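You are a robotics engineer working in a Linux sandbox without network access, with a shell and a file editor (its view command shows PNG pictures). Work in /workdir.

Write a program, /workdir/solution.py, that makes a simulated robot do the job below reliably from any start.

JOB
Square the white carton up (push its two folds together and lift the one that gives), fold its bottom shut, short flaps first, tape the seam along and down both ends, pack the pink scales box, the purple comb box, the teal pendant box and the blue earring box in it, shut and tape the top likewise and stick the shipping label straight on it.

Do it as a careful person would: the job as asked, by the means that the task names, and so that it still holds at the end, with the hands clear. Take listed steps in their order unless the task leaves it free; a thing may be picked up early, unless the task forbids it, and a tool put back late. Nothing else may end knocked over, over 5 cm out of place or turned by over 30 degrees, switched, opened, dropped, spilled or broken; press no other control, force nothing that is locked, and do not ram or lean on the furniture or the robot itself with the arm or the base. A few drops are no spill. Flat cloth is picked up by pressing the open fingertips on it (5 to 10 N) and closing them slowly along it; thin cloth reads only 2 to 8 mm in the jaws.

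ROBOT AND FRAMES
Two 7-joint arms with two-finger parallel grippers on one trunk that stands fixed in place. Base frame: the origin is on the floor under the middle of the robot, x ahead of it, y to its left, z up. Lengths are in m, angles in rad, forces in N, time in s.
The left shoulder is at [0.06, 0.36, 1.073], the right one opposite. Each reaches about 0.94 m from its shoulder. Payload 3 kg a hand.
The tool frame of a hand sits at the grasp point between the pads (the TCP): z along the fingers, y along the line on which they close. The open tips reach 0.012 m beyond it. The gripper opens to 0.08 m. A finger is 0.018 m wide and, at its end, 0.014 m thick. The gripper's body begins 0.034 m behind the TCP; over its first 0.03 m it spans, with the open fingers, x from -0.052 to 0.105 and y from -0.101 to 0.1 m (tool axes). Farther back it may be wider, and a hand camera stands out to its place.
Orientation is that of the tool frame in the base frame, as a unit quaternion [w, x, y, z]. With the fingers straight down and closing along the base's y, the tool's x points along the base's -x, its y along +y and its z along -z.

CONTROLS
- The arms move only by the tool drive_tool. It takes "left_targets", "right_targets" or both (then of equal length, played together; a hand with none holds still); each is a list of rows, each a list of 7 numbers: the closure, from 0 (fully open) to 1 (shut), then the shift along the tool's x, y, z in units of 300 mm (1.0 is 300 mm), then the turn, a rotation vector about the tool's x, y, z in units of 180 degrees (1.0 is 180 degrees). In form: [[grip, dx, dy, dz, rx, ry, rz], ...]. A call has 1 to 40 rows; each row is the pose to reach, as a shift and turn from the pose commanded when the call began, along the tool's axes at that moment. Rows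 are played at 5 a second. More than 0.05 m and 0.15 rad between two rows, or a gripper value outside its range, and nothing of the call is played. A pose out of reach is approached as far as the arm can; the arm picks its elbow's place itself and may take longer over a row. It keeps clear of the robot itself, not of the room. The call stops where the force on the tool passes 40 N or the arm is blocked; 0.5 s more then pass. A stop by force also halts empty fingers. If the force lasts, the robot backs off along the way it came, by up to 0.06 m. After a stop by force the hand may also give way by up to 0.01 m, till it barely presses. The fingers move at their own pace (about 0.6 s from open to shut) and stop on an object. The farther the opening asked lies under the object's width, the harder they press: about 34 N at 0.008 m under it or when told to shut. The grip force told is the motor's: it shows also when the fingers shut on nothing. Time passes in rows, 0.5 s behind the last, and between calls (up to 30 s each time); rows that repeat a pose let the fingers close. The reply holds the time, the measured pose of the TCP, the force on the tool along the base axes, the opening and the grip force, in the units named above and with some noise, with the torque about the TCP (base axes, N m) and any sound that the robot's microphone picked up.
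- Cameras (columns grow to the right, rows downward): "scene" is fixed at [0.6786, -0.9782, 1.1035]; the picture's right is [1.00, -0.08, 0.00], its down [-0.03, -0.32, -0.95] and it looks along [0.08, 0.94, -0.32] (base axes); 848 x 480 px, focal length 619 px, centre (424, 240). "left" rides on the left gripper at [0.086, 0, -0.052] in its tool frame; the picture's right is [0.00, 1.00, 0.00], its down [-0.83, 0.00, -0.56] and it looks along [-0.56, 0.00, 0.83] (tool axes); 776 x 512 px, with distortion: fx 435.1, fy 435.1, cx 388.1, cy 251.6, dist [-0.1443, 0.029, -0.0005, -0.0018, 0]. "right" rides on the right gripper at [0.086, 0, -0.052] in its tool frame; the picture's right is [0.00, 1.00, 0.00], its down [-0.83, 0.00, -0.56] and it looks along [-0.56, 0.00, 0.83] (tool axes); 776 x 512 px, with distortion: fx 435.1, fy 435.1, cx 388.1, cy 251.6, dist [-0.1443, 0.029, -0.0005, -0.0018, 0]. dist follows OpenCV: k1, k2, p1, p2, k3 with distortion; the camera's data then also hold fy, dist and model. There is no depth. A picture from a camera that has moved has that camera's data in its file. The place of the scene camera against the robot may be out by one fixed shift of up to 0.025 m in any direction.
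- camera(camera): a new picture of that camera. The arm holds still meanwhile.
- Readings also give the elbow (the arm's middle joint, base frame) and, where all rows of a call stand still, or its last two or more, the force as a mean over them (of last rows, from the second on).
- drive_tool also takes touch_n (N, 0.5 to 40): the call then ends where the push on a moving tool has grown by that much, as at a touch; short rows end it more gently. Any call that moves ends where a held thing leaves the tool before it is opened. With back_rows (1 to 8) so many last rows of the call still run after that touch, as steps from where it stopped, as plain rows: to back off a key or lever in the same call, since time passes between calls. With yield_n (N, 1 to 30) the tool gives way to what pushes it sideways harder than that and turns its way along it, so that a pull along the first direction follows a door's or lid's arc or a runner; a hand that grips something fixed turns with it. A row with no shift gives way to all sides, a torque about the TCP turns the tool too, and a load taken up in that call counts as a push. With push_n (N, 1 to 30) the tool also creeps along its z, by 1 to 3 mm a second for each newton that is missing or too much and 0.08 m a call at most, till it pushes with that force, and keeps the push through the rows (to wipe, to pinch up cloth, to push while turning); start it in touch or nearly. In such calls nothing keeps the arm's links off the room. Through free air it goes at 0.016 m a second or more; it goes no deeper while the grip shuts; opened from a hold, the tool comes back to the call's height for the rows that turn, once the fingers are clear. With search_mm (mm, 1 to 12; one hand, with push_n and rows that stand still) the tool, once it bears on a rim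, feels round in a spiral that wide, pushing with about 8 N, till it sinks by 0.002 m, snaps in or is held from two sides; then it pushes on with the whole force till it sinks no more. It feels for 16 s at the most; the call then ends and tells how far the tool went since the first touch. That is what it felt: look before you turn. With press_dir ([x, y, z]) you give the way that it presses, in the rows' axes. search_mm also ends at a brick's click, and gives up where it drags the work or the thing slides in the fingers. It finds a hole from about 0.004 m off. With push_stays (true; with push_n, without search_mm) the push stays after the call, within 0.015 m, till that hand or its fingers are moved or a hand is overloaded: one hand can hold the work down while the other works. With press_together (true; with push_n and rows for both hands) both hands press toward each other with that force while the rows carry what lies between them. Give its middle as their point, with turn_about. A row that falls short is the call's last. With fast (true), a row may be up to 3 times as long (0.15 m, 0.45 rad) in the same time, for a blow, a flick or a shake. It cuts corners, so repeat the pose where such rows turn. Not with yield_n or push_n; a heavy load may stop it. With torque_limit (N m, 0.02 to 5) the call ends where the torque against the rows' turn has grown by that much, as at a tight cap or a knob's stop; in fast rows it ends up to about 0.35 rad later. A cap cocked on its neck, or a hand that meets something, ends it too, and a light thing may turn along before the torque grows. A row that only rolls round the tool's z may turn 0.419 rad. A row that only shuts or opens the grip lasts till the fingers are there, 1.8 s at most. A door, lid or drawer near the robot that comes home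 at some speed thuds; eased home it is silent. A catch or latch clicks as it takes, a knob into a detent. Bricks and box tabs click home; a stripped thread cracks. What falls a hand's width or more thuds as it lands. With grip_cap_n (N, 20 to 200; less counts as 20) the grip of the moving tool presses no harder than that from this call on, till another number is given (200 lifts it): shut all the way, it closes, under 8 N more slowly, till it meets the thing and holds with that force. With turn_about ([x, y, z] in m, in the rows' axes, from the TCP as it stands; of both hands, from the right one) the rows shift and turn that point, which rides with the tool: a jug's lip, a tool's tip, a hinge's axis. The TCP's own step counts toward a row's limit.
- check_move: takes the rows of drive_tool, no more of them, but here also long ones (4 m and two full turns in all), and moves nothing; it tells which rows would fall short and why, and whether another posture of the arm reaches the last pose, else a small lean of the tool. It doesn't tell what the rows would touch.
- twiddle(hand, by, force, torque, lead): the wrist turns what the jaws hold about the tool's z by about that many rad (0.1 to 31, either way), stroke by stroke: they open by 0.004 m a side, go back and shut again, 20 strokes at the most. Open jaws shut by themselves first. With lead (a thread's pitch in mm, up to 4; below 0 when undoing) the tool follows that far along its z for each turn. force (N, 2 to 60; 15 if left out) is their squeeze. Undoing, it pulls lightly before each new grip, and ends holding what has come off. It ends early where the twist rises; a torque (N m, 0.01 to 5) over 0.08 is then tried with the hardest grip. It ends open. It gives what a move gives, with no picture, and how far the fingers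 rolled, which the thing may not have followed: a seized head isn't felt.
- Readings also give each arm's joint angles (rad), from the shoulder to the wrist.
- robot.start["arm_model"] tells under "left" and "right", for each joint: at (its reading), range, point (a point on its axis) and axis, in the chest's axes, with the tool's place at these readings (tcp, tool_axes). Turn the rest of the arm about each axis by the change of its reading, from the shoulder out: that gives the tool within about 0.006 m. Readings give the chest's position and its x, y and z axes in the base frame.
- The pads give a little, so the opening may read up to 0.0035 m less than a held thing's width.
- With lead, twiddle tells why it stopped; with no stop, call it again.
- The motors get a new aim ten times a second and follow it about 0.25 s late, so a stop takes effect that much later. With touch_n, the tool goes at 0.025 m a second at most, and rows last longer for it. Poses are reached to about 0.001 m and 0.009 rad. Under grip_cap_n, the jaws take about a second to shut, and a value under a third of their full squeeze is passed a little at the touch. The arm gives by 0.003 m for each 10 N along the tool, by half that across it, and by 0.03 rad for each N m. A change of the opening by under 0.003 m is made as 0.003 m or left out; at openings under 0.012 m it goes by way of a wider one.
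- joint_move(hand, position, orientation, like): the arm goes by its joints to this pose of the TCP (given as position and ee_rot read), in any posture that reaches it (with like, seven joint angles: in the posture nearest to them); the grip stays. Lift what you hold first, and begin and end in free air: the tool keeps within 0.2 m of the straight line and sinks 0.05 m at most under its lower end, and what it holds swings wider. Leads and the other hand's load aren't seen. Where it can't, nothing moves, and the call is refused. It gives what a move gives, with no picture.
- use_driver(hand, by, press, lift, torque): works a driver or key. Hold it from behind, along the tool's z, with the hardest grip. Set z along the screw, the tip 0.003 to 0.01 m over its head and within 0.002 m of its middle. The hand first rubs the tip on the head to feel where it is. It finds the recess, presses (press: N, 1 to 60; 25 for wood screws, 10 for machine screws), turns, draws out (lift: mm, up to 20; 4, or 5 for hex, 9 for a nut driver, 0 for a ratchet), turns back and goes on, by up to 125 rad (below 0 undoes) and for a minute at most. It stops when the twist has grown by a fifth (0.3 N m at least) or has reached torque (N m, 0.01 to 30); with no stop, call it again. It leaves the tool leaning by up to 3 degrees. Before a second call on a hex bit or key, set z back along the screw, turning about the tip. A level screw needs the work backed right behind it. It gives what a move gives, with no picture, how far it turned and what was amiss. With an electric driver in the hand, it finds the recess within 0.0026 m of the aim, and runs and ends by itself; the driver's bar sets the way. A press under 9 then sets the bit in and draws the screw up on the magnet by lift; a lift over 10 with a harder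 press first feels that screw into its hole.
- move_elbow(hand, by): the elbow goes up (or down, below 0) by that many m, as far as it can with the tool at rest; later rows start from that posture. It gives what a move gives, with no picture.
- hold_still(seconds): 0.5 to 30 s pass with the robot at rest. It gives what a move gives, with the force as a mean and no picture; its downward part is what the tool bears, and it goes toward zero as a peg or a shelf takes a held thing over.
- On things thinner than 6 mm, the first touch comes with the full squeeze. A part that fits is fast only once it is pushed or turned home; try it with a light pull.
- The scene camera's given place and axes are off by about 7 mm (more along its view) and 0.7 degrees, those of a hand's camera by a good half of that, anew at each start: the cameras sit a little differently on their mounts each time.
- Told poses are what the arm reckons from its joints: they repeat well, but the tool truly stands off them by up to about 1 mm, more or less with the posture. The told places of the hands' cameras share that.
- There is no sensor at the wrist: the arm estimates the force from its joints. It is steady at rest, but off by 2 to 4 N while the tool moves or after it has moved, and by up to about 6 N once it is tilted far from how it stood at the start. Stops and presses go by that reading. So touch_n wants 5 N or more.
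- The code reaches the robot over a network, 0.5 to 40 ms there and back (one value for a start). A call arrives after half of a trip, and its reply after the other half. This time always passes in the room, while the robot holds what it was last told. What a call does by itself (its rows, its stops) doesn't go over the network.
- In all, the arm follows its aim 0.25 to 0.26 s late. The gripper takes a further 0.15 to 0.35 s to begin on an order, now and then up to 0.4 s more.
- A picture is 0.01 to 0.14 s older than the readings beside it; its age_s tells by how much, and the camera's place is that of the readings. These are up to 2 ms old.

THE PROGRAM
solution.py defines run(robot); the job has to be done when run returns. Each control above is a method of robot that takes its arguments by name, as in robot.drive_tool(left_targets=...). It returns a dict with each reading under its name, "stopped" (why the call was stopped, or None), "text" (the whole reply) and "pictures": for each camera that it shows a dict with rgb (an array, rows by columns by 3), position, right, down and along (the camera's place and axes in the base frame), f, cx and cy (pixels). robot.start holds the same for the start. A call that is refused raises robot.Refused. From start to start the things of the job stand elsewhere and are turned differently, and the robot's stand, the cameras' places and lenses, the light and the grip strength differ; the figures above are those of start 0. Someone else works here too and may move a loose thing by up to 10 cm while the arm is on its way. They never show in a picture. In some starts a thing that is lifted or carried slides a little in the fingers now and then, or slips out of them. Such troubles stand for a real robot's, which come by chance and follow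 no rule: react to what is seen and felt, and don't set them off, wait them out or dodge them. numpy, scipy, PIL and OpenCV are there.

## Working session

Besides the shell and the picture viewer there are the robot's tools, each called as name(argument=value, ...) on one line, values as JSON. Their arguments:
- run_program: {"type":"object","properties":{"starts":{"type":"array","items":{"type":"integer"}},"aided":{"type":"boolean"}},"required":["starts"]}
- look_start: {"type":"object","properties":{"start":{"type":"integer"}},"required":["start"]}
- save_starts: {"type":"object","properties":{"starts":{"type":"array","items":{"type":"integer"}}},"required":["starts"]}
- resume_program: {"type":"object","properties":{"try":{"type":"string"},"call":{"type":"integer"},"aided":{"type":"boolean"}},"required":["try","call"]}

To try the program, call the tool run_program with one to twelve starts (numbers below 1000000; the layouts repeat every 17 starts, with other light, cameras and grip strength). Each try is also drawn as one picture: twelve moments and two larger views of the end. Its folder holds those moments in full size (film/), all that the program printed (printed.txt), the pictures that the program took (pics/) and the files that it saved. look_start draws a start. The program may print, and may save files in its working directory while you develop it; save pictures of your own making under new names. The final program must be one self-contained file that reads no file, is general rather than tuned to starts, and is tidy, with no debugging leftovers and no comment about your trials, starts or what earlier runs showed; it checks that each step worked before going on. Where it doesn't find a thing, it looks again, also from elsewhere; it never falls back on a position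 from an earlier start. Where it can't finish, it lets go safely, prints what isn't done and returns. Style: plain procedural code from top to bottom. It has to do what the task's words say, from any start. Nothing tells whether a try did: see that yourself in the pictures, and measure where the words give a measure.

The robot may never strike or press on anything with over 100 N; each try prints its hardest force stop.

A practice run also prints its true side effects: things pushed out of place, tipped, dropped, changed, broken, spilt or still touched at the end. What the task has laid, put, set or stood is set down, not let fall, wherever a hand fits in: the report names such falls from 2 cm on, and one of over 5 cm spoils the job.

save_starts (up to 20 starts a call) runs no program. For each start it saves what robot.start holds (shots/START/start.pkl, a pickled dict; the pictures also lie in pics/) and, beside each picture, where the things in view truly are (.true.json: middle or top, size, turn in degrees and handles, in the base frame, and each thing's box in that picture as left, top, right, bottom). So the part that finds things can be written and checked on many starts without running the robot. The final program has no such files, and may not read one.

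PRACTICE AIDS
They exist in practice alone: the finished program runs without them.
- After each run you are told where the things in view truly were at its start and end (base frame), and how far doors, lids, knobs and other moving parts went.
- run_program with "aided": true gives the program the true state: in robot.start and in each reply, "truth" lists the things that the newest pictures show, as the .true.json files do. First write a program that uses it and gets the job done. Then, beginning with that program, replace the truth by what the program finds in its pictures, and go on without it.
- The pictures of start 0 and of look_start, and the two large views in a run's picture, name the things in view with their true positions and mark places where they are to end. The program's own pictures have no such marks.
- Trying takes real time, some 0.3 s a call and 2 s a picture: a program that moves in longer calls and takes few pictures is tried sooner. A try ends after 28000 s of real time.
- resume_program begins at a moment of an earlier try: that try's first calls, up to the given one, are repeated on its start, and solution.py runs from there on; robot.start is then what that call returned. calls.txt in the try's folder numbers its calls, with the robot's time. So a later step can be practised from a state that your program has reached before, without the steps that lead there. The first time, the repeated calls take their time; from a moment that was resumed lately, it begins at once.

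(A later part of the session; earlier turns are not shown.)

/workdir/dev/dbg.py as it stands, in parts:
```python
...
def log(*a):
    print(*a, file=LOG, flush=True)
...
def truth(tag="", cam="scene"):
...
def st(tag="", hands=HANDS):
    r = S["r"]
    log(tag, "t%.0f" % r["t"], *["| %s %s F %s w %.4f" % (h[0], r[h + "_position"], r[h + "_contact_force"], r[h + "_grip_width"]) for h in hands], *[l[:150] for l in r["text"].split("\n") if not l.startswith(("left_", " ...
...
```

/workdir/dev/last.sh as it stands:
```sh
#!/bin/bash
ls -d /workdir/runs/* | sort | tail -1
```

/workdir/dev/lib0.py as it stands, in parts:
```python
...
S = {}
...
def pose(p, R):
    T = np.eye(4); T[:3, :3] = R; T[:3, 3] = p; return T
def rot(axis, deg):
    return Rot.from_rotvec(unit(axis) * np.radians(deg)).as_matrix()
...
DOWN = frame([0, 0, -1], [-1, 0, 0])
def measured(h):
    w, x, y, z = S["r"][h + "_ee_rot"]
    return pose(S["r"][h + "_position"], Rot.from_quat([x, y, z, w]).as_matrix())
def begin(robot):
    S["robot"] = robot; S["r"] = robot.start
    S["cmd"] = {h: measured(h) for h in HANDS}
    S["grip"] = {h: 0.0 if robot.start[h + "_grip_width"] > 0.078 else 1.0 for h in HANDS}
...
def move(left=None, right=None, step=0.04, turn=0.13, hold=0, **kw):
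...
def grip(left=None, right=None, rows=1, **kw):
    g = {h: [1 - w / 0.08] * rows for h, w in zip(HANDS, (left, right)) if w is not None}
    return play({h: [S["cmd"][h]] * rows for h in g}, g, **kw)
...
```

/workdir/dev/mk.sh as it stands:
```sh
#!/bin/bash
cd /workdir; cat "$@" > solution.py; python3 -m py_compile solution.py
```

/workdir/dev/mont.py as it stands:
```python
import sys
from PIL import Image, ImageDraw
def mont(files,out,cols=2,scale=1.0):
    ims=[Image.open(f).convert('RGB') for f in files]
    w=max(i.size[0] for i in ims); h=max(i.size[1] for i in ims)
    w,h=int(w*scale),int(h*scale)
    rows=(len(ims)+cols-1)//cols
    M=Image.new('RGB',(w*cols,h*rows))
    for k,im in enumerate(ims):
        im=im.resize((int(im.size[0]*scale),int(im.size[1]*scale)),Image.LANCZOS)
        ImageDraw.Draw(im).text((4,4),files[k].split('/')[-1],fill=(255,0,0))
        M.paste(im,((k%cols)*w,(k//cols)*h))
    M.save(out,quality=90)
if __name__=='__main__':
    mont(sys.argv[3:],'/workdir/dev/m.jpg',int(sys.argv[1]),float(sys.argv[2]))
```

View /workdir/dev/m.jpg

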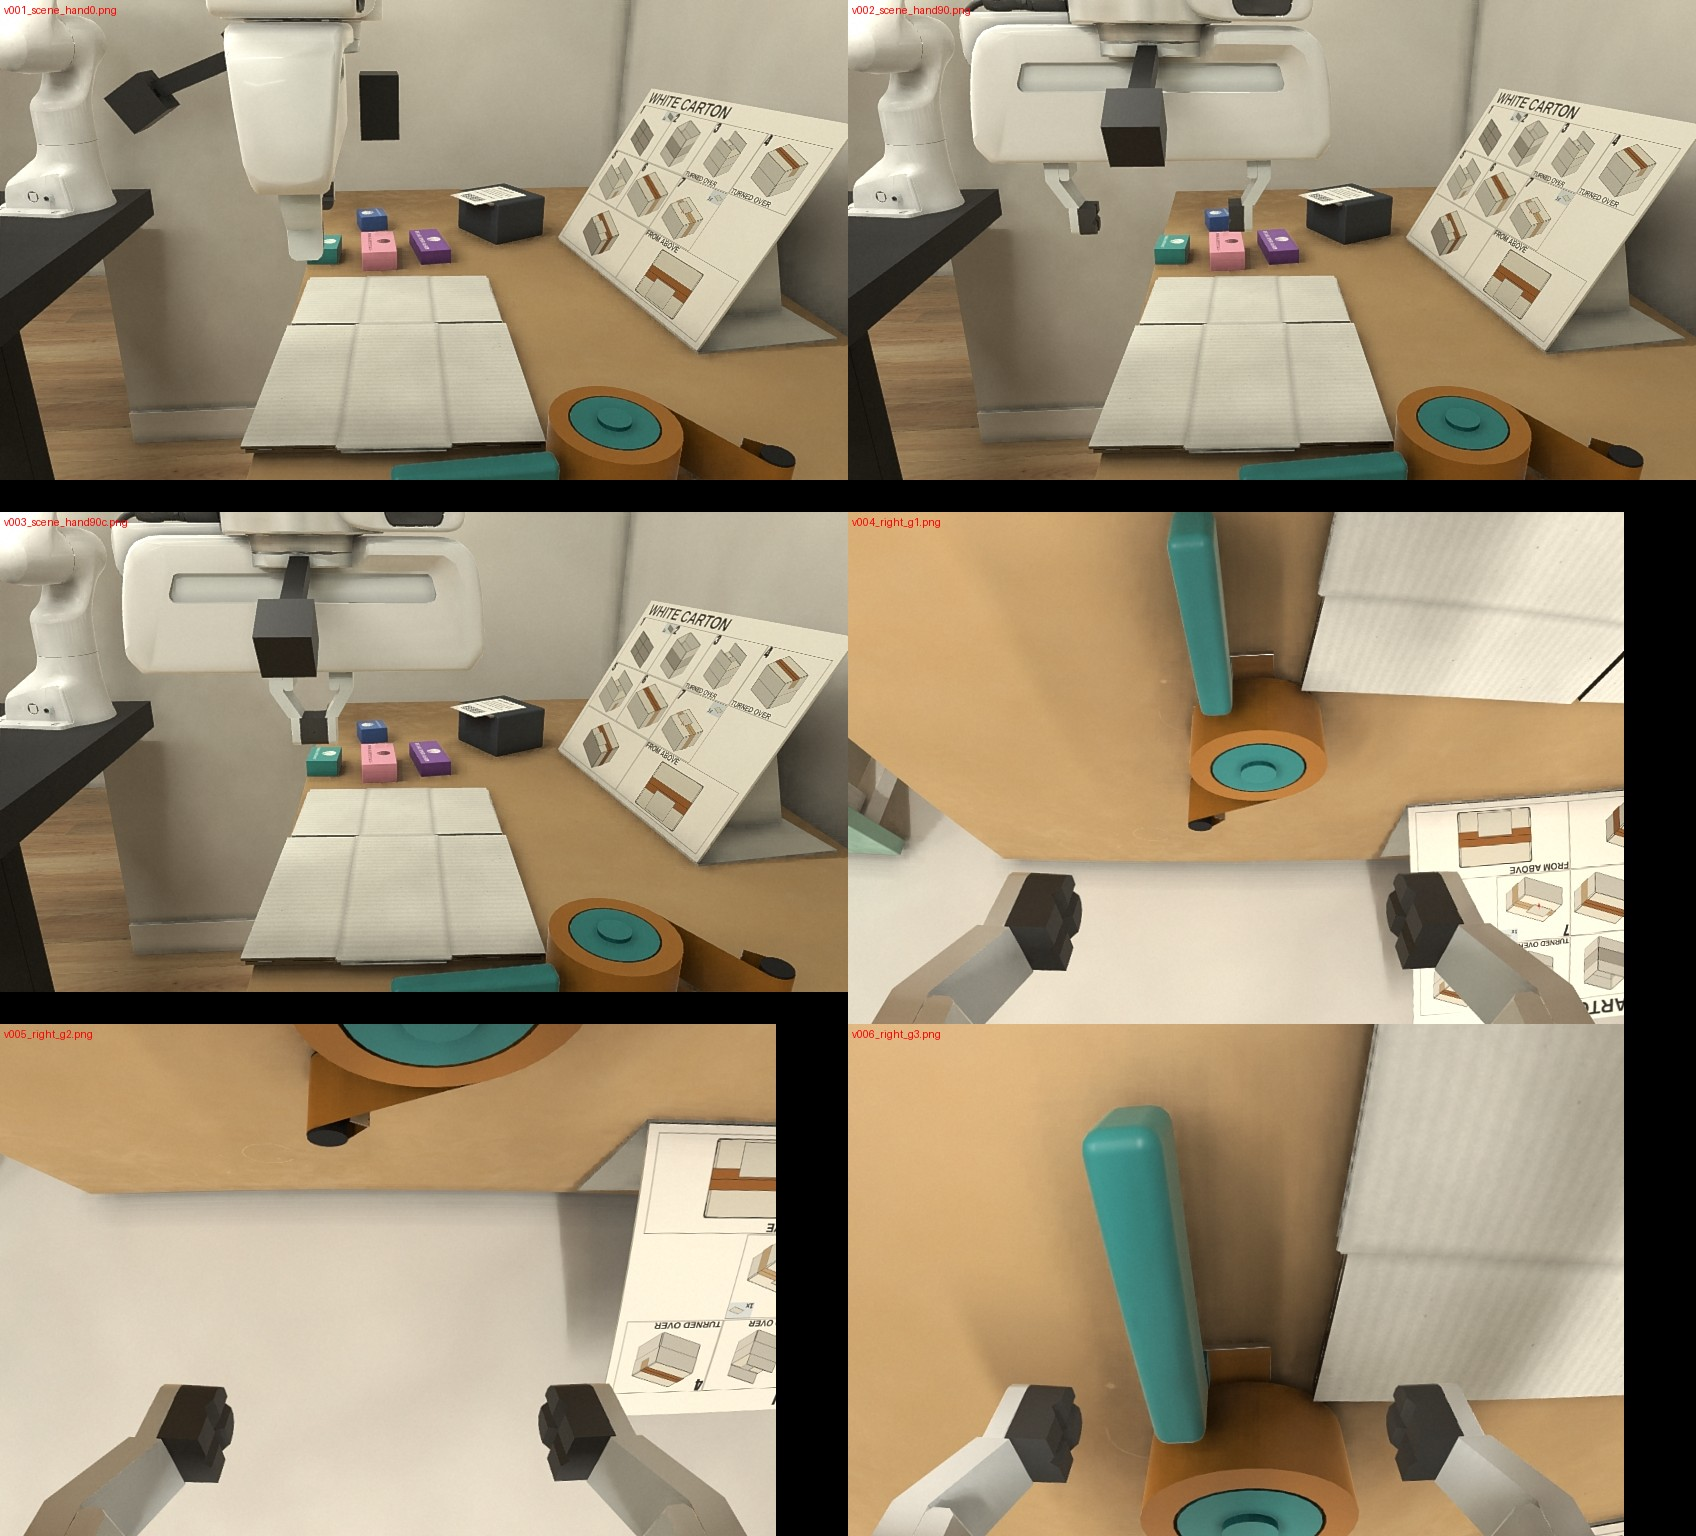

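```bash
cd /workdir
tail -3 runs/003_start9/calls.txt
cat > dev/p.py <<'E'
def run(robot):
    begin(robot)
    C = pose([0.726, -0.051, 0.74], np.eye(3))
    def P(x, y, z, R): return C @ pose([x, y, z], R)
    RR = measured("right")[:3, :3]
    def arc(th):
        t = np.radians(th); return P(0, -0.12 - 0.17 * np.cos(t) - 0.008, 0.013 + 0.17 * np.sin(t), RR)
    for th in [35, 45, 55, 60]:
        move(right=arc(th), step=0.008, hold=2); st("th %d" % th)
    truth("60")
    for th in [55, 50, 45, 35, 25, 15]:
        move(right=arc(th), step=0.008, hold=2); st("th %d" % th)
        if th in (50, 35, 15): truth("%d" % th)
    move(right=P(0, -0.33, 0.1, RR), step=0.008, hold=2); truth("free")
    robot.hold_still(seconds=10); truth("later")
E
dev/mk.sh dev/lib0.py dev/dbg.py dev/p.py
```

```text
24 29.4 s drive_tool
25 29.4 s camera
26 29.5 s camera
```

resume_program(try="003_start9", call=24, aided=true)

```text
start 9: the program ran to its end; ended at 59 s after 18 calls; force stops 0; side effects: none; picture: runs/005_start9/film.png
truly, at the start (base frame, m): white carton middle [0.725, -0.065, 0.742], turned -90.0 degrees; pink scales box middle [0.586, 0.123, 0.756], turned 176.0 degrees; white carton inside top [0.68, -0.065, 0.828], turned -90.0 degrees; purple comb box middle [0.718, 0.169, 0.752], turned 80.0 degrees; teal pendant box middle [0.59, 0.364, 0.754], turned -85.0 degrees; blue earring box middle [0.723, 0.354, 0.755], turned 147.0 degrees; shipping label middle [0.83, 0.17, 0.815], turned -90.0 degrees; white carton back bottom flap middle [0.631, -0.235, 0.752], turned to 0.0 degrees (shut 90.0, open 0.0); white carton right bottom flap middle [0.635, -0.27, 0.745], turned to -0.0 degrees (shut 90.0, open 0.0); white carton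 front bottom flap middle [0.631, -0.065, 0.742], turned to 0.0 degrees (shut 90.0, open 0.0); white carton left bottom flap middle [0.635, -0.03, 0.749], turned to 0.0 degrees (shut 90.0, open 0.0); white carton back wall middle [0.725, -0.235, 0.752], turned to 178.0 degrees (shut 90.0, open 0.0); white carton right wall middle [0.725, -0.271, 0.745], turned to 2.0 degrees (shut 90.0, open 0.0); white carton left wall middle [0.725, -0.03, 0.749], turned to 2.0 degrees (shut 90.0, open 0.0); white carton back top flap middle [0.819, -0.235, 0.752], turned to 0.0 degrees (shut 90.0, open 0.0); white carton right top flap middle [0.815, -0.27, 0.745], turned to -0.0 degrees (shut 90.0, open 0.0)
truly, at the end (base frame, m): white carton middle [0.725, -0.057, 0.742], turned -90.0 degrees; pink scales box middle [0.586, 0.123, 0.756], turned 176.0 degrees; white carton inside top [0.681, -0.057, 0.828], turned -90.0 degrees; purple comb box middle [0.718, 0.169, 0.752], turned 80.0 degrees; teal pendant box middle [0.59, 0.364, 0.754], turned -85.0 degrees; blue earring box middle [0.723, 0.354, 0.755], turned 147.0 degrees; shipping label middle [0.83, 0.17, 0.815], turned -90.0 degrees; white carton left wall middle [0.725, -0.018, 0.77], turned to 16.5 degrees (shut 90.0, open 0.0); teal tape gun middle [0.735, -0.451, 0.769], turned -6.0 degrees; white carton left bottom flap middle [0.635, -0.018, 0.77], turned to 0.0 degrees (shut 90.0, open 0.0); white carton left top flap middle [0.815, -0.018, 0.77], turned to 0.0 degrees (shut 90.0, open 0.0); white carton right wall middle [0.726, -0.259, 0.766], turned to 16.5 degrees (shut 90.0, open 0.0); white carton front bottom flap middle [0.632, -0.057, 0.742], turned to 0.0 degrees (shut 90.0, open 0.0); white carton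 back wall middle [0.726, -0.22, 0.794], turned to 163.5 degrees (shut 90.0, open 0.0); white carton front top flap middle [0.819, -0.057, 0.742], turned to 0.0 degrees (shut 90.0, open 0.0); white carton right bottom flap middle [0.636, -0.259, 0.766], turned to -0.0 degrees (shut 90.0, open 0.0)
truly, parts that move: white carton back bottom flap turns from 90 (shut) to 0 (open) degrees: 0 at the start, 0 to 0 on the way, 0 at the end; white carton right bottom flap turns from 90 (shut) to 0 (open) degrees: -0 at the start, -0 to -0 on the way, -0 at the end; white carton front bottom flap turns from 90 (shut) to 0 (open) degrees: 0 at the start, 0 to 0 on the way, 0 at the end; white carton left bottom flap turns from 90 (shut) to 0 (open) degrees: 0 at the start, 0 to 0 on the way, 0 at the end; white carton back wall turns from 90 (shut) to 0 (open) degrees: 178 at the start, 118.6 to 178 on the way, 163.5 at the end; white carton right wall turns from 90 (shut) to 0 (open) degrees: 2 at the start, 2 to 61.4 on the way, 16.5 at the end; white carton left wall turns from 90 (shut) to 0 (open) degrees: 2 at the start, 2 to 61.4 on the way, 16.5 at the end; white carton back top flap turns from 90 (shut) to 0 (open) degrees: 0 at the start, 0 to 0 on the way, 0 at the end
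```

```bash
cd /workdir; R=$(dev/last.sh); cat $R/log.txt; python3 dev/mont.py 3 0.6 $R/v*.png
```

```text
th 35 t31 | l [0.7258, 0.0803, 0.7545] F [-0.3, 10.4, 0.2] w 0.0000 | r [0.7262, -0.3198, 0.8526] F [0.5, -12.0, 6.8] w 0.0000
th 45 t33 | l [0.7256, 0.0806, 0.754] F [-0.1, 10.6, -0.6] w 0.0000 | r [0.7262, -0.2995, 0.8764] F [0.4, -11.2, 8.0] w 0.0000
th 55 t35 | l [0.7252, 0.0799, 0.7539] F [-0.9, 10.0, -2.1] w 0.0000 | r [0.7268, -0.2756, 0.8965] F [0.2, -6.8, 7.7] w 0.0000
th 60 t36 | l [0.7255, 0.0799, 0.7549] F [-0.2, 10.8, -0.5] w 0.0000 | r [0.727, -0.2651, 0.9031] F [-0.1, -10.1, 7.0] w 0.0000
  #1 60 [0.726, -0.054, 0.742] yaw -90.0 tilt 0 Bb=0.0 Bt=0.0 Bw=118.6 lb=0.0 lt=0.0 lw=61.4 rb=-0.0 rt=-0.0 rw=61.4 
th 55 t37 | l [0.7256, 0.0793, 0.7551] F [-0.5, 9.3, 0.7] w 0.0000 | r [0.7268, -0.2753, 0.8969] F [0.3, -9.1, 10.5] w 0.0000
th 50 t39 | l [0.7256, 0.0791, 0.7553] F [-0.7, 9.0, 1.0] w 0.0000 | r [0.7273, -0.2879, 0.888] F [0.2, -8.8, 11.7] w 0.0000
  #2 50 [0.726, -0.054, 0.742] yaw -90.0 tilt 0 Bb=0.0 Bt=0.0 Bw=127.7 lb=0.0 lt=0.0 lw=52.4 rb=-0.0 rt=-0.0 rw=52.4 
th 45 t40 | l [0.7256, 0.0789, 0.7554] F [-0.6, 8.8, 1.1] w 0.0000 | r [0.7272, -0.3002, 0.8779] F [0.9, -9.5, 11.9] w 0.0000
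th 35 t42 | l [0.7256, 0.0792, 0.7554] F [-0.8, 9.2, 1.7] w 0.0000 | r [0.7266, -0.3205, 0.8539] F [0.4, -12.7, 9.8] w 0.0000
  #3 35 [0.726, -0.053, 0.742] yaw -90.0 tilt 0 Bt=0.0 Bw=143.9 lb=0.0 lt=0.0 lw=36.1 rb=-0.0 rt=-0.0 rw=36.1 gun [0.735, -0.451, 0.769] -6.0 0
th 25 t44 | l [0.7256, 0.0802, 0.7552] F [-0.2, 10.6, 1.3] w 0.0000 | r [0.7269, -0.3354, 0.8266] F [-0.1, -14.2, 6.6] w 0.0000
th 15 t46 | l [0.7259, 0.0807, 0.7544] F [-0.3, 11.9, 0.3] w 0.0000 | r [0.7259, -0.3449, 0.7978] F [0.1, -11.5, 4.0] w 0.0000
  #4 15 [0.726, -0.05, 0.742] yaw -90.0 tilt 0 Bb=0.0 Bw=165.0 lb=0.0 lt=0.0 lw=15.0 rb=-0.0 rt=-0.0 rw=15.0 gun [0.735, -0.451, 0.769] -6.0 0
  #5 free [0.725, -0.057, 0.742] yaw -90.0 tilt 0 Bw=163.5 fb=0.0 ft=0.0 lb=0.0 lt=0.0 lw=16.5 rb=-0.0 rw=16.5 gun [0.735, -0.451, 0.769] -6.0 0
  #6 later [0.725, -0.057, 0.742] yaw -90.0 tilt 0 Bw=163.5 fb=0.0 ft=0.0 lb=0.0 lt=0.0 lw=16.5 rb=-0.0 rw=16.5 gun [0.735, -0.451, 0.769] -6.0 0
```

View /workdir/dev/m.jpg

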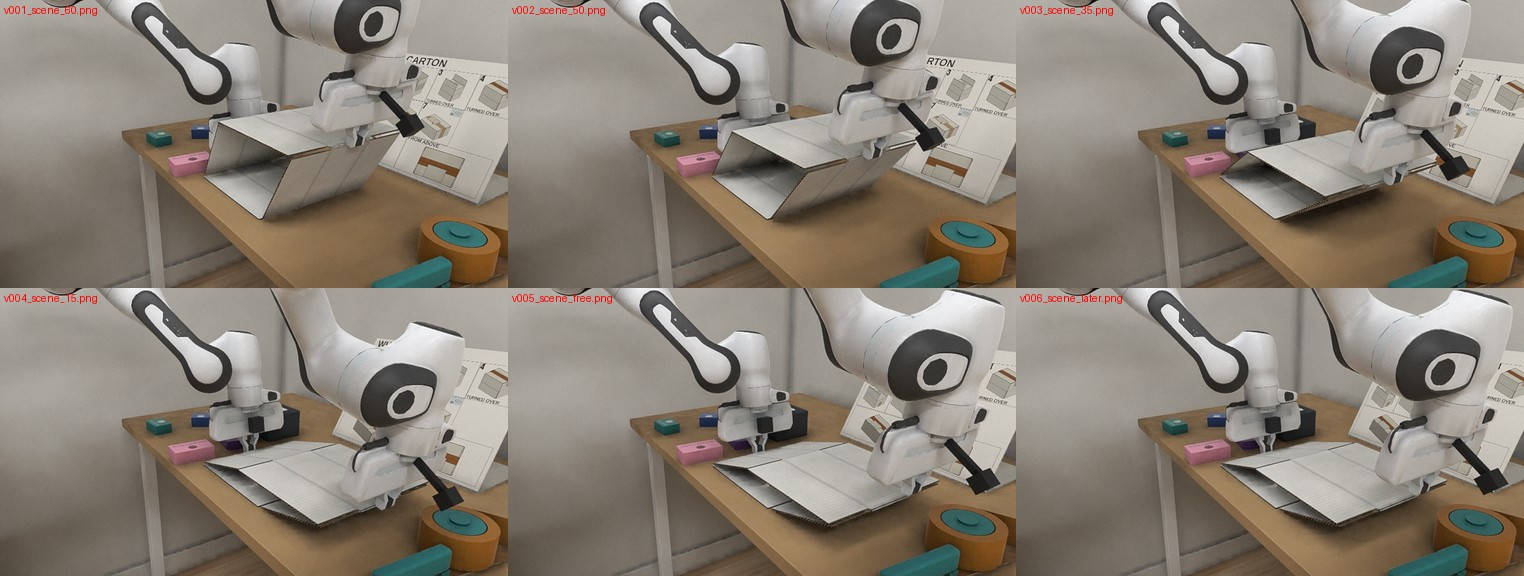

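```bash
cd /workdir; cat > dev/p.py <<'E'
def run(robot):
    begin(robot)
    C = pose([0.726, -0.051, 0.74], np.eye(3))
    def P(x, y, z, R): return C @ pose([x, y, z], R)
    RR = measured("right")[:3, :3]
    def arc(th, d=0):
        t = np.radians(th); return P(0, -0.12 - 0.17 * np.cos(t) - 0.008 - d, 0.013 + 0.17 * np.sin(t), RR)
    for th in [35, 45, 55, 60, 65]:
        move(right=arc(th), step=0.008, hold=2); st("th %d" % th)
    truth("65")
    for d in [0.005, 0.01, 0.02, 0.04, 0.06, 0.09, 0.12]:
        move(right=arc(65, d), step=0.005, hold=2); st("d %.3f" % d); truth("%.3f" % d)
    robot.hold_still(seconds=20); truth("later")
E
dev/mk.sh dev/lib0.py dev/dbg.py dev/p.py
```

```text
(no output)
```

resume_program(try="003_start9", call=24, aided=true)

```text
start 9: the program ran to its end; ended at 70 s after 22 calls; force stops 0; side effects: none; picture: runs/006_start9/film.png
truly, at the start (base frame, m): white carton middle [0.725, -0.065, 0.742], turned -90.0 degrees; pink scales box middle [0.586, 0.123, 0.756], turned 176.0 degrees; white carton inside top [0.68, -0.065, 0.828], turned -90.0 degrees; purple comb box middle [0.718, 0.169, 0.752], turned 80.0 degrees; teal pendant box middle [0.59, 0.364, 0.754], turned -85.0 degrees; blue earring box middle [0.723, 0.354, 0.755], turned 147.0 degrees; shipping label middle [0.83, 0.17, 0.815], turned -90.0 degrees; white carton back bottom flap middle [0.631, -0.235, 0.752], turned to 0.0 degrees (shut 90.0, open 0.0); white carton right bottom flap middle [0.635, -0.27, 0.745], turned to -0.0 degrees (shut 90.0, open 0.0); white carton front bottom flap middle [0.631, -0.065, 0.742], turned to 0.0 degrees (shut 90.0, open 0.0); white carton left bottom flap middle [0.635, -0.03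, 0.749], turned to 0.0 degrees (shut 90.0, open 0.0); white carton back wall middle [0.725, -0.235, 0.752], turned to 178.0 degrees (shut 90.0, open 0.0); white carton right wall middle [0.725, -0.271, 0.745], turned to 2.0 degrees (shut 90.0, open 0.0); white carton left wall middle [0.725, -0.03, 0.749], turned to 2.0 degrees (shut 90.0, open 0.0); white carton back top flap middle [0.819, -0.235, 0.752], turned to 0.0 degrees (shut 90.0, open 0.0); white carton right top flap middle [0.815, -0.27, 0.745], turned to -0.0 degrees (shut 90.0, open 0.0)
truly, at the end (base frame, m): white carton middle [0.726, -0.058, 0.742], turned -90.0 degrees; pink scales box middle [0.586, 0.123, 0.756], turned 176.0 degrees; white carton inside top [0.681, -0.058, 0.828], turned -90.0 degrees; purple comb box middle [0.718, 0.169, 0.752], turned 80.0 degrees; teal pendant box middle [0.59, 0.364, 0.754], turned -85.0 degrees; blue earring box middle [0.723, 0.354, 0.755], turned 147.0 degrees; white carton left wall middle [0.726, -0.019, 0.768], turned to 15.6 degrees (shut 90.0, open 0.0); white carton left bottom flap middle [0.636, -0.019, 0.768], turned to 0.0 degrees (shut 90.0, open 0.0); white carton left top flap middle [0.816, -0.019, 0.768], turned to 0.0 degrees (shut 90.0, open 0.0); white carton front bottom flap middle [0.632, -0.058, 0.742], turned to -0.0 degrees (shut 90.0, open 0.0); white carton front top flap middle [0.82, -0.058, 0.742], turned to -0.0 degrees (shut 90.0, open 0.0); teal tape gun middle [0.735, -0.451, 0.769], turned -6.0 degrees; label feeder middle [0.856, 0.17, 0.777], turned -90.0 degrees; white carton right wall middle [0.726, -0.261, 0.765], turned to 15.6 degrees (shut 90.0, open 0.0); white carton back wall middle [0.726, -0.222,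 0.791], turned to 164.4 degrees (shut 90.0, open 0.0); white carton right bottom flap middle [0.636, -0.26, 0.765], turned to -0.0 degrees (shut 90.0, open 0.0)
truly, parts that move: white carton back bottom flap turns from 90 (shut) to 0 (open) degrees: 0 at the start, 0 to 0 on the way, 0 at the end; white carton right bottom flap turns from 90 (shut) to 0 (open) degrees: -0 at the start, -0 to -0 on the way, -0 at the end; white carton front bottom flap turns from 90 (shut) to 0 (open) degrees: 0 at the start, 0 to 0 on the way, -0 at the end; white carton left bottom flap turns from 90 (shut) to 0 (open) degrees: 0 at the start, 0 to 0 on the way, 0 at the end; white carton back wall turns from 90 (shut) to 0 (open) degrees: 178 at the start, 112.5 to 178 on the way, 164.4 at the end; white carton right wall turns from 90 (shut) to 0 (open) degrees: 2 at the start, 2 to 67.6 on the way, 15.6 at the end; white carton left wall turns from 90 (shut) to 0 (open) degrees: 2 at the start, 2 to 67.6 on the way, 15.6 at the end; white carton back top flap turns from 90 (shut) to 0 (open) degrees: 0 at the start, 0 to 0 on the way, 0 at the end
```

```bash
cd /workdir; R=$(dev/last.sh); cat $R/log.txt
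```

```text
th 35 t31 | l [0.7258, 0.0804, 0.7545] F [-0.1, 10.4, 0.1] w 0.0000 | r [0.7263, -0.3196, 0.8528] F [0.3, -11.6, 7.0] w 0.0000
th 45 t33 | l [0.7257, 0.0806, 0.7541] F [0.1, 10.6, -0.4] w 0.0000 | r [0.7269, -0.2996, 0.8761] F [0.5, -11.0, 8.0] w 0.0000
th 55 t35 | l [0.7253, 0.0798, 0.7537] F [0.0, 9.4, -1.0] w 0.0000 | r [0.727, -0.2752, 0.8963] F [0.3, -7.1, 7.5] w 0.0000
th 60 t36 | l [0.7257, 0.0798, 0.7546] F [0.2, 10.6, -0.2] w 0.0000 | r [0.7269, -0.2649, 0.9032] F [0.3, -11.1, 7.5] w 0.0000
th 65 t37 | l [0.7262, 0.0806, 0.7575] F [-2.4, 13.7, 5.1] w 0.0000 | r [0.727, -0.2533, 0.9107] F [0.4, -14.7, 8.3] w 0.0000
  #1 65 [0.727, -0.058, 0.742] yaw -90.0 tilt 0 Bb=0.0 Bt=0.0 Bw=112.5 lb=0.0 lt=0.0 lw=67.6 rb=-0.0 rt=-0.0 rw=67.6 
d 0.005 t38 | l [0.7262, 0.0799, 0.7573] F [-2.9, 12.5, 4.8] w 0.0000 | r [0.7265, -0.2564, 0.9098] F [0.7, -10.7, 6.6] w 0.0000
  #2 0.005 [0.727, -0.058, 0.742] yaw -90.0 tilt 0 Bb=0.0 Bt=0.0 Bw=113.5 lb=0.0 lt=0.0 lw=66.6 rb=-0.0 rt=-0.0 rw=66.5 
d 0.010 t40 | l [0.7262, 0.0786, 0.7571] F [-1.1, 10.7, 3.3] w 0.0000 | r [0.7259, -0.2602, 0.908] F [1.2, -8.5, 4.3] w 0.0000
  #3 0.010 [0.727, -0.058, 0.742] yaw -90.0 tilt 0 Bb=0.0 Bt=0.0 Bw=114.9 lb=0.0 lt=0.0 lw=65.1 rb=-0.0 rt=-0.0 rw=65.1 
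d 0.020 t41 | l [0.7259, 0.0761, 0.7565] F [1.3, 4.7, 2.6] w 0.0000 | r [0.7253, -0.2675, 0.9058] F [0.3, -4.7, 0.5] w 0.0000
  #4 0.020 [0.727, -0.059, 0.742] yaw -90.0 tilt 0 Bb=0.0 Bt=0.0 Bw=117.5 fb=0.0 lb=0.0 lt=0.0 lw=62.5 rb=-0.0 rt=-0.0 rw=62.5 
d 0.040 t43 | l [0.7249, 0.0745, 0.7549] F [1.4, 0.3, -0.3] w 0.0000 | r [0.7256, -0.2859, 0.9056] F [-0.3, -1.2, 1.5] w 0.0000
  #5 0.040 [0.726, -0.058, 0.742] yaw -90.0 tilt 0 Bb=0.0 Bt=0.0 Bw=164.4 fb=-0.0 ft=-0.0 lb=0.0 lt=0.0 lw=15.6 rw=15.6 
d 0.060 t45 | l [0.7249, 0.0747, 0.7549] F [1.4, 0.3, -0.2] w 0.0000 | r [0.7253, -0.3057, 0.9056] F [0.6, 1.3, 1.7] w 0.0000
  #6 0.060 [0.726, -0.058, 0.742] yaw -90.0 tilt 0 Bb=0.0 Bt=0.0 Bw=164.4 fb=-0.0 ft=-0.0 lb=0.0 lt=0.0 lw=15.6 rw=15.6 
d 0.090 t47 | l [0.7249, 0.0746, 0.7549] F [1.4, 0.3, -0.2] w 0.0000 | r [0.7251, -0.3356, 0.9053] F [0.5, 0.1, 0.9] w 0.0000
  #7 0.090 [0.726, -0.058, 0.742] yaw -90.0 tilt 0 Bw=164.4 fb=-0.0 ft=-0.0 lb=0.0 lt=0.0 lw=15.6 rb=-0.0 rw=15.6 gun [0.735, -0.451, 0.769] -6.0 0
d 0.120 t49 | l [0.7249, 0.0746, 0.7549] F [1.4, 0.3, -0.3] w 0.0000 | r [0.7258, -0.3662, 0.9059] F [-0.8, 1.3, -0.5] w 0.0000
  #8 0.120 [0.726, -0.058, 0.742] yaw -90.0 tilt 0 Bw=164.4 fb=-0.0 ft=-0.0 lb=0.0 lt=0.0 lw=15.6 rb=-0.0 rw=15.6 gun [0.735, -0.451, 0.769] -6.0 0
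  #9 later [0.726, -0.058, 0.742] yaw -90.0 tilt 0 Bw=164.4 fb=-0.0 ft=-0.0 lb=0.0 lt=0.0 lw=15.6 rb=-0.0 rw=15.6 gun [0.735, -0.451, 0.769] -6.0 0
```

```bash
cd /workdir
cat > dev/p.py <<'E'
def run(robot):
    begin(robot)
    T = {t["name"]: t for t in robot.start["truth"]}
    c = np.array(T["white carton"]["centre"]); a = T["white carton"]["yaw"] + 90
    C = pose([c[0], c[1], 0.74], rot(Z, a))
    def tip(y, z, side, tilt, depth=0.008):
        # finger side face touches (y, z), depth behind the finger end
        R = rot(X, -side * tilt) @ rot(Z, side * 90) @ DOWN
        return C @ pose(np.array([0, y, z]) - R @ [0.009, 0, 0.012 - depth], R)
    grip(left=0.05, right=0.05)
    move(left=tip(0.135, 0.12, 1, 8), right=tip(-0.305, 0.12, -1, 8))
    move(left=tip(0.135, 0.03, 1, 8), right=tip(-0.305, 0.03, -1, 8))
    move(left=tip(0.135, 0.009, 1, 8), right=tip(-0.305, 0.009, -1, 8), step=0.006, hold=2); st("low")
    for d in np.arange(0.009, 0.025, 0.002):
        move(left=tip(0.135 - d, 0.009, 1, 8), right=tip(-0.305 + d, 0.009, -1, 8), hold=2); st("d %.3f" % d)
        if S["r"]["left_contact_force"][1] - S["r"]["right_contact_force"][1] > 14: break
    yl, yr = 0.135 - d, -0.305 + d
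    yb = yl - 0.24; w = yb - yr
    def go(th, be, tl, tr):
        t, b = np.radians([th, be])
        move(left=tip(yb + 0.24 * np.cos(b), 0.009 + 0.24 * np.sin(b), 1, tl), right=tip(yb - w * np.cos(t - b), 0.009 + w * np.sin(t - b), -1, tr), step=0.008, turn=0.05, hold=2); st("th %d be %d" % (th, be))
    go(4, 0, 8, 8); go(10, 0, 8, 8); go(20, 0, 12, 8); go(30, 0, 15, 8); truth("30")
    go(40, 8, 18, 8); go(55, 15, 25, 8); go(70, 22, 32, 12); truth("70")
    go(80, 26, 38, 15); go(90, 30, 44, 20); truth("90")
    go(100, 34, 50, 22); go(110, 38, 56, 25); truth("110")
    go(120, 42, 60, 28); truth("120")
E
dev/mk.sh dev/lib0.py dev/dbg.py dev/p.py
```

```text
(no output)
```

run_program(starts=[9], aided=true)

```text
start 9: the program ran to its end; ended at 35 s after 27 calls; force stops 0; side effects: parcel is still touched; parcel right is still touched; parcel left is still touched; picture: runs/007_start9/film.png
truly, at the start (base frame, m): white carton middle [0.725, -0.065, 0.742], turned -90.0 degrees; pink scales box middle [0.586, 0.123, 0.756], turned 176.0 degrees; white carton inside top [0.68, -0.065, 0.828], turned -90.0 degrees; purple comb box middle [0.718, 0.169, 0.752], turned 80.0 degrees; teal pendant box middle [0.59, 0.364, 0.754], turned -85.0 degrees; blue earring box middle [0.723, 0.354, 0.755], turned 147.0 degrees; shipping label middle [0.83, 0.17, 0.815], turned -90.0 degrees; white carton back bottom flap middle [0.631, -0.235, 0.752], turned to 0.0 degrees (shut 90.0, open 0.0); white carton right bottom flap middle [0.635, -0.27, 0.745], turned to -0.0 degrees (shut 90.0, open 0.0); white carton front bottom flap middle [0.631, -0.065, 0.742], turned to 0.0 degrees (shut 90.0, open 0.0); white carton left bottom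 flap middle [0.635, -0.03, 0.749], turned to 0.0 degrees (shut 90.0, open 0.0); white carton back wall middle [0.725, -0.235, 0.752], turned to 178.0 degrees (shut 90.0, open 0.0); white carton right wall middle [0.725, -0.271, 0.745], turned to 2.0 degrees (shut 90.0, open 0.0); white carton left wall middle [0.725, -0.03, 0.749], turned to 2.0 degrees (shut 90.0, open 0.0); white carton back top flap middle [0.819, -0.235, 0.752], turned to 0.0 degrees (shut 90.0, open 0.0); white carton right top flap middle [0.815, -0.27, 0.745], turned to -0.0 degrees (shut 90.0, open 0.0)
truly, at the end (base frame, m): white carton middle [0.724, -0.105, 0.823], turned -90.0 degrees; pink scales box middle [0.586, 0.123, 0.756], turned 176.0 degrees; white carton inside top [0.68, -0.164, 0.886], turned -90.0 degrees; purple comb box middle [0.718, 0.169, 0.752], turned 80.0 degrees; teal pendant box middle [0.59, 0.364, 0.754], turned -85.0 degrees; blue earring box middle [0.723, 0.354, 0.755], turned 147.0 degrees; shipping label middle [0.83, 0.17, 0.815], turned -90.0 degrees; white carton right wall middle [0.724, -0.207, 0.827], turned to 125.4 degrees (shut 90.0, open 0.0); white carton left wall middle [0.724, -0.028, 0.991], turned to 125.4 degrees (shut 90.0, open 0.0); white carton right top flap middle [0.814, -0.206, 0.827], turned to -0.0 degrees (shut 90.0, open 0.0); white carton right bottom flap middle [0.634, -0.207, 0.826], turned to -0.0 degrees (shut 90.0, open 0.0); white carton left top flap middle [0.814, -0.027, 0.991], turned to 0.0 degrees (shut 90.0, open 0.0); white carton left bottom flap middle [0.634, -0.028, 0.991], turned to 0.0 degrees (shut 90.0, open 0.0); white carton back wall middle [0.724, -0.129, 0.994], turned to 54.6 degrees (shut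 90.0, open 0.0); white carton front top flap middle [0.818, -0.105, 0.823], turned to 0.1 degrees (shut 90.0, open 0.0); white carton front bottom flap middle [0.63, -0.105, 0.823], turned to 0.0 degrees (shut 90.0, open 0.0)
truly, parts that move: white carton back bottom flap turns from 90 (shut) to 0 (open) degrees: 0 at the start, 0 to 0 on the way, 0 at the end; white carton right bottom flap turns from 90 (shut) to 0 (open) degrees: -0 at the start, -0 to -0 on the way, -0 at the end; white carton front bottom flap turns from 90 (shut) to 0 (open) degrees: 0 at the start, 0 to 0 on the way, 0 at the end; white carton left bottom flap turns from 90 (shut) to 0 (open) degrees: 0 at the start, 0 to 0 on the way, 0 at the end; white carton back wall turns from 90 (shut) to 0 (open) degrees: 178 at the start, 54.6 to 178 on the way, 54.6 at the end; white carton right wall turns from 90 (shut) to 0 (open) degrees: 2 at the start, 2 to 125.4 on the way, 125.4 at the end; white carton left wall turns from 90 (shut) to 0 (open) degrees: 2 at the start, 2 to 125.4 on the way, 125.4 at the end; white carton back top flap turns from 90 (shut) to 0 (open) degrees: 0 at the start, 0 to 0 on the way, 0 at the end
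```

```bash
cd /workdir; R=$(dev/last.sh); cat $R/log.txt; tail -12 $R/calls.txt | tr '\n' ';'; python3 dev/mont.py 3 0.6 $R/v*.png
```

```text
low t9 | l [0.7247, 0.0803, 0.7533] F [-0.4, 2.1, 3.0] w 0.0498 | r [0.7258, -0.3796, 0.7556] F [-0.2, -0.8, 6.6] w 0.0500
d 0.009 t10 | l [0.7245, 0.0709, 0.7532] F [-0.7, 2.2, 3.0] w 0.0498 | r [0.725, -0.3705, 0.7532] F [0.4, -1.5, 3.1] w 0.0500
d 0.011 t11 | l [0.7243, 0.0687, 0.7533] F [-0.7, 3.2, 4.0] w 0.0498 | r [0.7249, -0.3686, 0.7533] F [1.0, -2.0, 3.4] w 0.0500
d 0.013 t12 | l [0.7247, 0.0674, 0.7533] F [-1.0, 3.3, 3.4] w 0.0498 | r [0.725, -0.3665, 0.7531] F [1.8, -2.7, 3.5] w 0.0500
d 0.015 t13 | l [0.7248, 0.0657, 0.7531] F [-0.7, 4.8, 2.8] w 0.0500 | r [0.725, -0.3651, 0.7534] F [0.1, -4.1, 3.7] w 0.0500
d 0.017 t14 | l [0.725, 0.0656, 0.7531] F [-0.5, 6.7, 2.8] w 0.0500 | r [0.7251, -0.365, 0.7534] F [0.0, -6.2, 3.8] w 0.0500
d 0.019 t16 | l [0.7256, 0.0651, 0.7531] F [0.2, 10.4, 3.8] w 0.0500 | r [0.7249, -0.365, 0.7534] F [1.7, -11.1, 3.4] w 0.0500
th 4 be 0 t17 | l [0.7257, 0.0655, 0.7531] F [0.2, 11.3, 3.4] w 0.0500 | r [0.7247, -0.3641, 0.7628] F [-0.6, -10.8, 0.3] w 0.0500
th 10 be 0 t18 | l [0.7255, 0.0657, 0.7531] F [0.0, 12.6, 3.6] w 0.0500 | r [0.7245, -0.3632, 0.7799] F [0.7, -12.8, 1.8] w 0.0500
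th 20 be 0 t20 | l [0.7262, 0.0676, 0.7536] F [0.9, 14.5, 5.4] w 0.0500 | r [0.7246, -0.3591, 0.8084] F [0.5, -16.0, 2.9] w 0.0500
th 30 be 0 t22 | l [0.7265, 0.0671, 0.754] F [-1.4, 14.1, 5.9] w 0.0498 | r [0.7252, -0.3429, 0.8344] F [1.1, -9.2, 3.7] w 0.0500
  #1 30 [0.726, -0.065, 0.743] yaw -90.0 tilt 1 Bb=0.0 Bt=0.0 Bw=148.7 lb=-0.0 lt=-0.0 lw=31.4 rb=-0.0 rw=31.3 gun [0.734, -0.476, 0.769] 2.0 0
th 40 be 8 t24 | l [0.7247, 0.0635, 0.7826] F [-1.2, 10.2, -1.3] w 0.0498 | r [0.7256, -0.3415, 0.8403] F [-0.6, -10.3, 5.9] w 0.0500
th 55 be 15 t26 | l [0.7247, 0.056, 0.8108] F [-0.2, 8.8, -0.6] w 0.0500 | r [0.7253, -0.3241, 0.8571] F [0.0, -6.5, 3.2] w 0.0500
th 70 be 22 t28 | l [0.7248, 0.0436, 0.8378] F [0.4, 4.5, -0.5] w 0.0500 | r [0.7252, -0.3072, 0.872] F [-0.1, -1.5, -0.3] w 0.0500
  #2 70 [0.725, -0.082, 0.786] yaw -90.0 tilt 22 Bb=0.0 Bt=0.0 Bw=105.3 lb=-0.0 lt=0.0 lw=74.7 rb=-0.0 rt=-0.0 rw=74.7 
th 80 be 26 t29 | l [0.7249, 0.037, 0.8518] F [0.1, 4.9, -1.7] w 0.0500 | r [0.7255, -0.2938, 0.882] F [0.2, -2.2, 0.4] w 0.0500
th 90 be 30 t31 | l [0.7244, 0.0288, 0.8659] F [-0.1, 2.6, -1.5] w 0.0500 | r [0.7252, -0.2799, 0.8907] F [0.1, -1.9, 1.8] w 0.0500
  #3 90 [0.724, -0.09, 0.803] yaw -90.0 tilt 30 Bb=0.0 Bt=0.0 Bw=86.2 lb=-0.0 lt=0.0 lw=93.8 rb=-0.0 rt=-0.0 rw=93.8 
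th 100 be 34 t32 | l [0.7248, 0.0198, 0.8795] F [-0.5, 5.0, -1.3] w 0.0500 | r [0.7249, -0.2645, 0.8978] F [-0.4, -2.0, 0.5] w 0.0500
th 110 be 38 t34 | l [0.7245, 0.0095, 0.8917] F [-1.4, 4.9, 0.0] w 0.0500 | r [0.7252, -0.2488, 0.9035] F [0.4, -2.2, 1.5] w 0.0500
  #4 110 [0.724, -0.099, 0.816] yaw -90.0 tilt 39 Bw=65.2 fb=0.0 ft=0.1 lb=0.0 lt=0.0 lw=114.8 rb=-0.0 rt=-0.0 rw=114.8 
th 120 be 42 t35 | l [0.7244, -0.0018, 0.9044] F [-0.2, 4.4, -0.1] w 0.0500 | r [0.7249, -0.2318, 0.9074] F [0.0, -1.3, 0.5] w 0.0500
  #5 120 [0.724, -0.105, 0.823] yaw -90.0 tilt 43 Bw=54.6 fb=0.0 ft=0.1 lb=0.0 lt=0.0 lw=125.4 rb=-0.0 rt=-0.0 rw=125.4 
16 24.0 s drive_tool;17 25.7 s drive_tool;18 27.5 s drive_tool;19 27.5 s camera;20 29.1 s drive_tool;21 30.6 s drive_tool;22 30.6 s camera;23 32.2 s drive_tool;24 33.8 s drive_tool;25 33.8 s camera;26 35.4 s drive_tool;27 35.4 s camera;
```

View /workdir/dev/m.jpg

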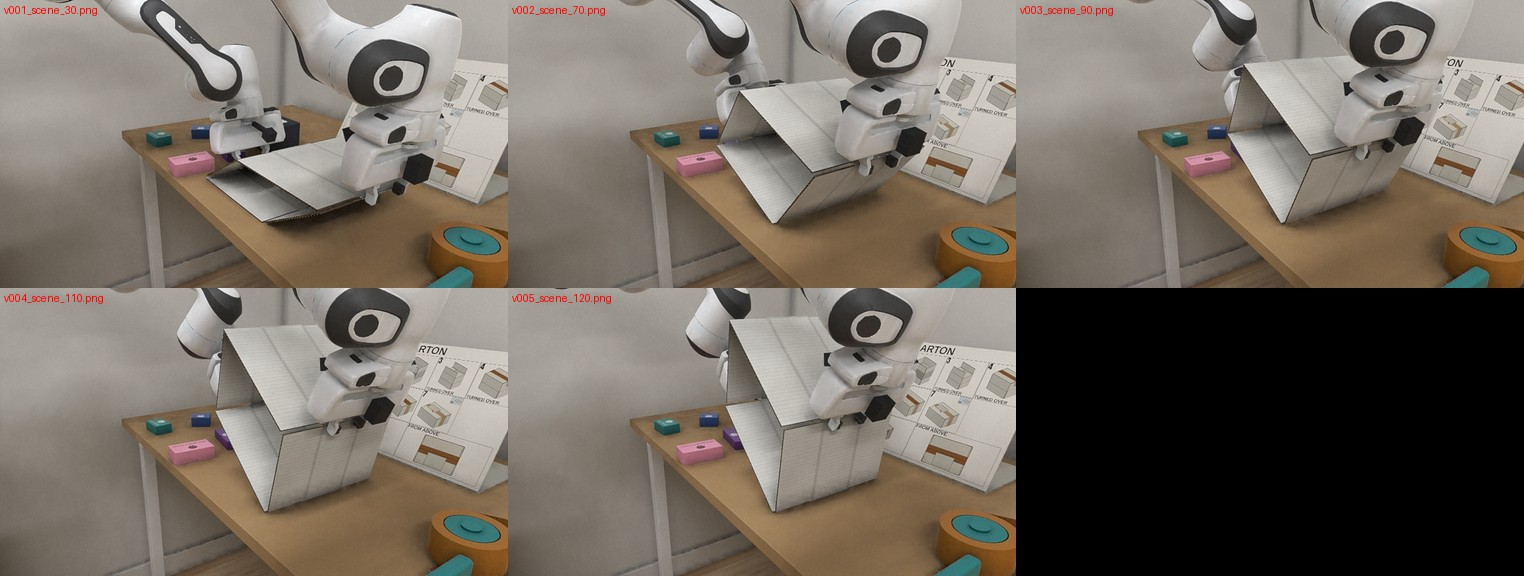

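```bash
cd /workdir; cat > dev/p.py <<'E'
def run(robot):
    begin(robot)
    C = pose([0.725, -0.065, 0.74], np.eye(3))
    def tip(y, z, side, tilt, depth=0.008):
        R = rot(X, -side * tilt) @ rot(Z, side * 90) @ DOWN
        return C @ pose(np.array([0, y, z]) - R @ [0.009, 0, 0.012 - depth], R)
    yl, yr = 0.135 - 0.019, -0.305 + 0.019
    yb = yl - 0.24; w = yb - yr
    def go(th, be, tl, tr):
        t, b = np.radians([th, be])
        move(left=tip(yb + 0.24 * np.cos(b), 0.009 + 0.24 * np.sin(b), 1, tl), right=tip(yb - w * np.cos(t - b), 0.009 + w * np.sin(t - b), -1, tr), step=0.008, turn=0.05, hold=2); st("th %d be %d" % (th, be)); truth(str(th))
    go(110, 36, 56, 25); go(100, 30, 50, 22); go(90, 24, 46, 22); go(80, 18, 40, 20); go(70, 12, 36, 18); go(60, 6, 30, 15); go(50, 2, 25, 12); go(40, 0, 20, 10)
E
dev/mk.sh dev/lib0.py dev/dbg.py dev/p.py
```

```text
(no output)
```

resume_program(try="007_start9", call=26, aided=true)

```text
start 9: the program ran to its end; ended at 49 s after 16 calls; force stops 0; side effects: none; picture: runs/008_start9/film.png
truly, at the start (base frame, m): white carton middle [0.725, -0.065, 0.742], turned -90.0 degrees; pink scales box middle [0.586, 0.123, 0.756], turned 176.0 degrees; white carton inside top [0.68, -0.065, 0.828], turned -90.0 degrees; purple comb box middle [0.718, 0.169, 0.752], turned 80.0 degrees; teal pendant box middle [0.59, 0.364, 0.754], turned -85.0 degrees; blue earring box middle [0.723, 0.354, 0.755], turned 147.0 degrees; shipping label middle [0.83, 0.17, 0.815], turned -90.0 degrees; white carton back bottom flap middle [0.631, -0.235, 0.752], turned to 0.0 degrees (shut 90.0, open 0.0); white carton right bottom flap middle [0.635, -0.27, 0.745], turned to -0.0 degrees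 (shut 90.0, open 0.0); white carton front bottom flap middle [0.631, -0.065, 0.742], turned to 0.0 degrees (shut 90.0, open 0.0); white carton left bottom flap middle [0.635, -0.03, 0.749], turned to 0.0 degrees (shut 90.0, open 0.0); white carton back wall middle [0.725, -0.235, 0.752], turned to 178.0 degrees (shut 90.0, open 0.0); white carton right wall middle [0.725, -0.271, 0.745], turned to 2.0 degrees (shut 90.0, open 0.0); white carton left wall middle [0.725, -0.03, 0.749], turned to 2.0 degrees (shut 90.0, open 0.0); white carton back top flap middle [0.819, -0.235, 0.752], turned to 0.0 degrees (shut 90.0, open 0.0); white carton right top flap middle [0.815, -0.27, 0.745], turned to -0.0 degrees (shut 90.0, open 0.0)
truly, at the end (base frame, m): white carton middle [0.725, -0.078, 0.742], turned -85.0 degrees; pink scales box middle [0.586, 0.123, 0.756], turned 176.0 degrees; white carton inside top [0.681, -0.082, 0.828], turned -85.0 degrees; purple comb box middle [0.718, 0.169, 0.752], turned 80.0 degrees; teal pendant box middle [0.59, 0.364, 0.754], turned -85.0 degrees; blue earring box middle [0.723, 0.354, 0.755], turned 147.0 degrees; shipping label middle [0.83, 0.17, 0.815], turned -90.0 degrees; white carton left wall middle [0.719, -0.005, 0.815], turned to 55.6 degrees (shut 90.0, open 0.0); white carton right wall middle [0.739, -0.247, 0.813], turned to 55.6 degrees (shut 90.0, open 0.0); white carton right bottom flap middle [0.649, -0.254, 0.813], turned to -0.0 degrees (shut 90.0, open 0.0); white carton left top flap middle [0.809, 0.003, 0.815], turned to 0.0 degrees (shut 90.0, open 0.0); white carton left bottom flap middle [0.63, -0.012, 0.815], turned to 0.0 degrees (shut 90.0, open 0.0); white carton right top flap middle [0.829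, -0.239, 0.813], turned to -0.0 degrees (shut 90.0, open 0.0); white carton back wall middle [0.733, -0.173, 0.886], turned to 124.4 degrees (shut 90.0, open 0.0); white carton front top flap middle [0.819, -0.07, 0.742], turned to 0.0 degrees (shut 90.0, open 0.0); white carton back bottom flap middle [0.64, -0.181, 0.886], turned to 0.0 degrees (shut 90.0, open 0.0)
truly, parts that move: white carton back bottom flap turns from 90 (shut) to 0 (open) degrees: 0 at the start, 0 to 0 on the way, 0 at the end; white carton right bottom flap turns from 90 (shut) to 0 (open) degrees: -0 at the start, -0 to -0 on the way, -0 at the end; white carton front bottom flap turns from 90 (shut) to 0 (open) degrees: 0 at the start, 0 to 0 on the way, 0 at the end; white carton left bottom flap turns from 90 (shut) to 0 (open) degrees: 0 at the start, 0 to 0 on the way, 0 at the end; white carton back wall turns from 90 (shut) to 0 (open) degrees: 178 at the start, 54.6 to 178 on the way, 124.4 at the end; white carton right wall turns from 90 (shut) to 0 (open) degrees: 2 at the start, 2 to 125.4 on the way, 55.6 at the end; white carton left wall turns from 90 (shut) to 0 (open) degrees: 2 at the start, 2 to 125.4 on the way, 55.6 at the end; white carton back top flap turns from 90 (shut) to 0 (open) degrees: 0 at the start, 0 to 0 on the way, 0 at the end
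```

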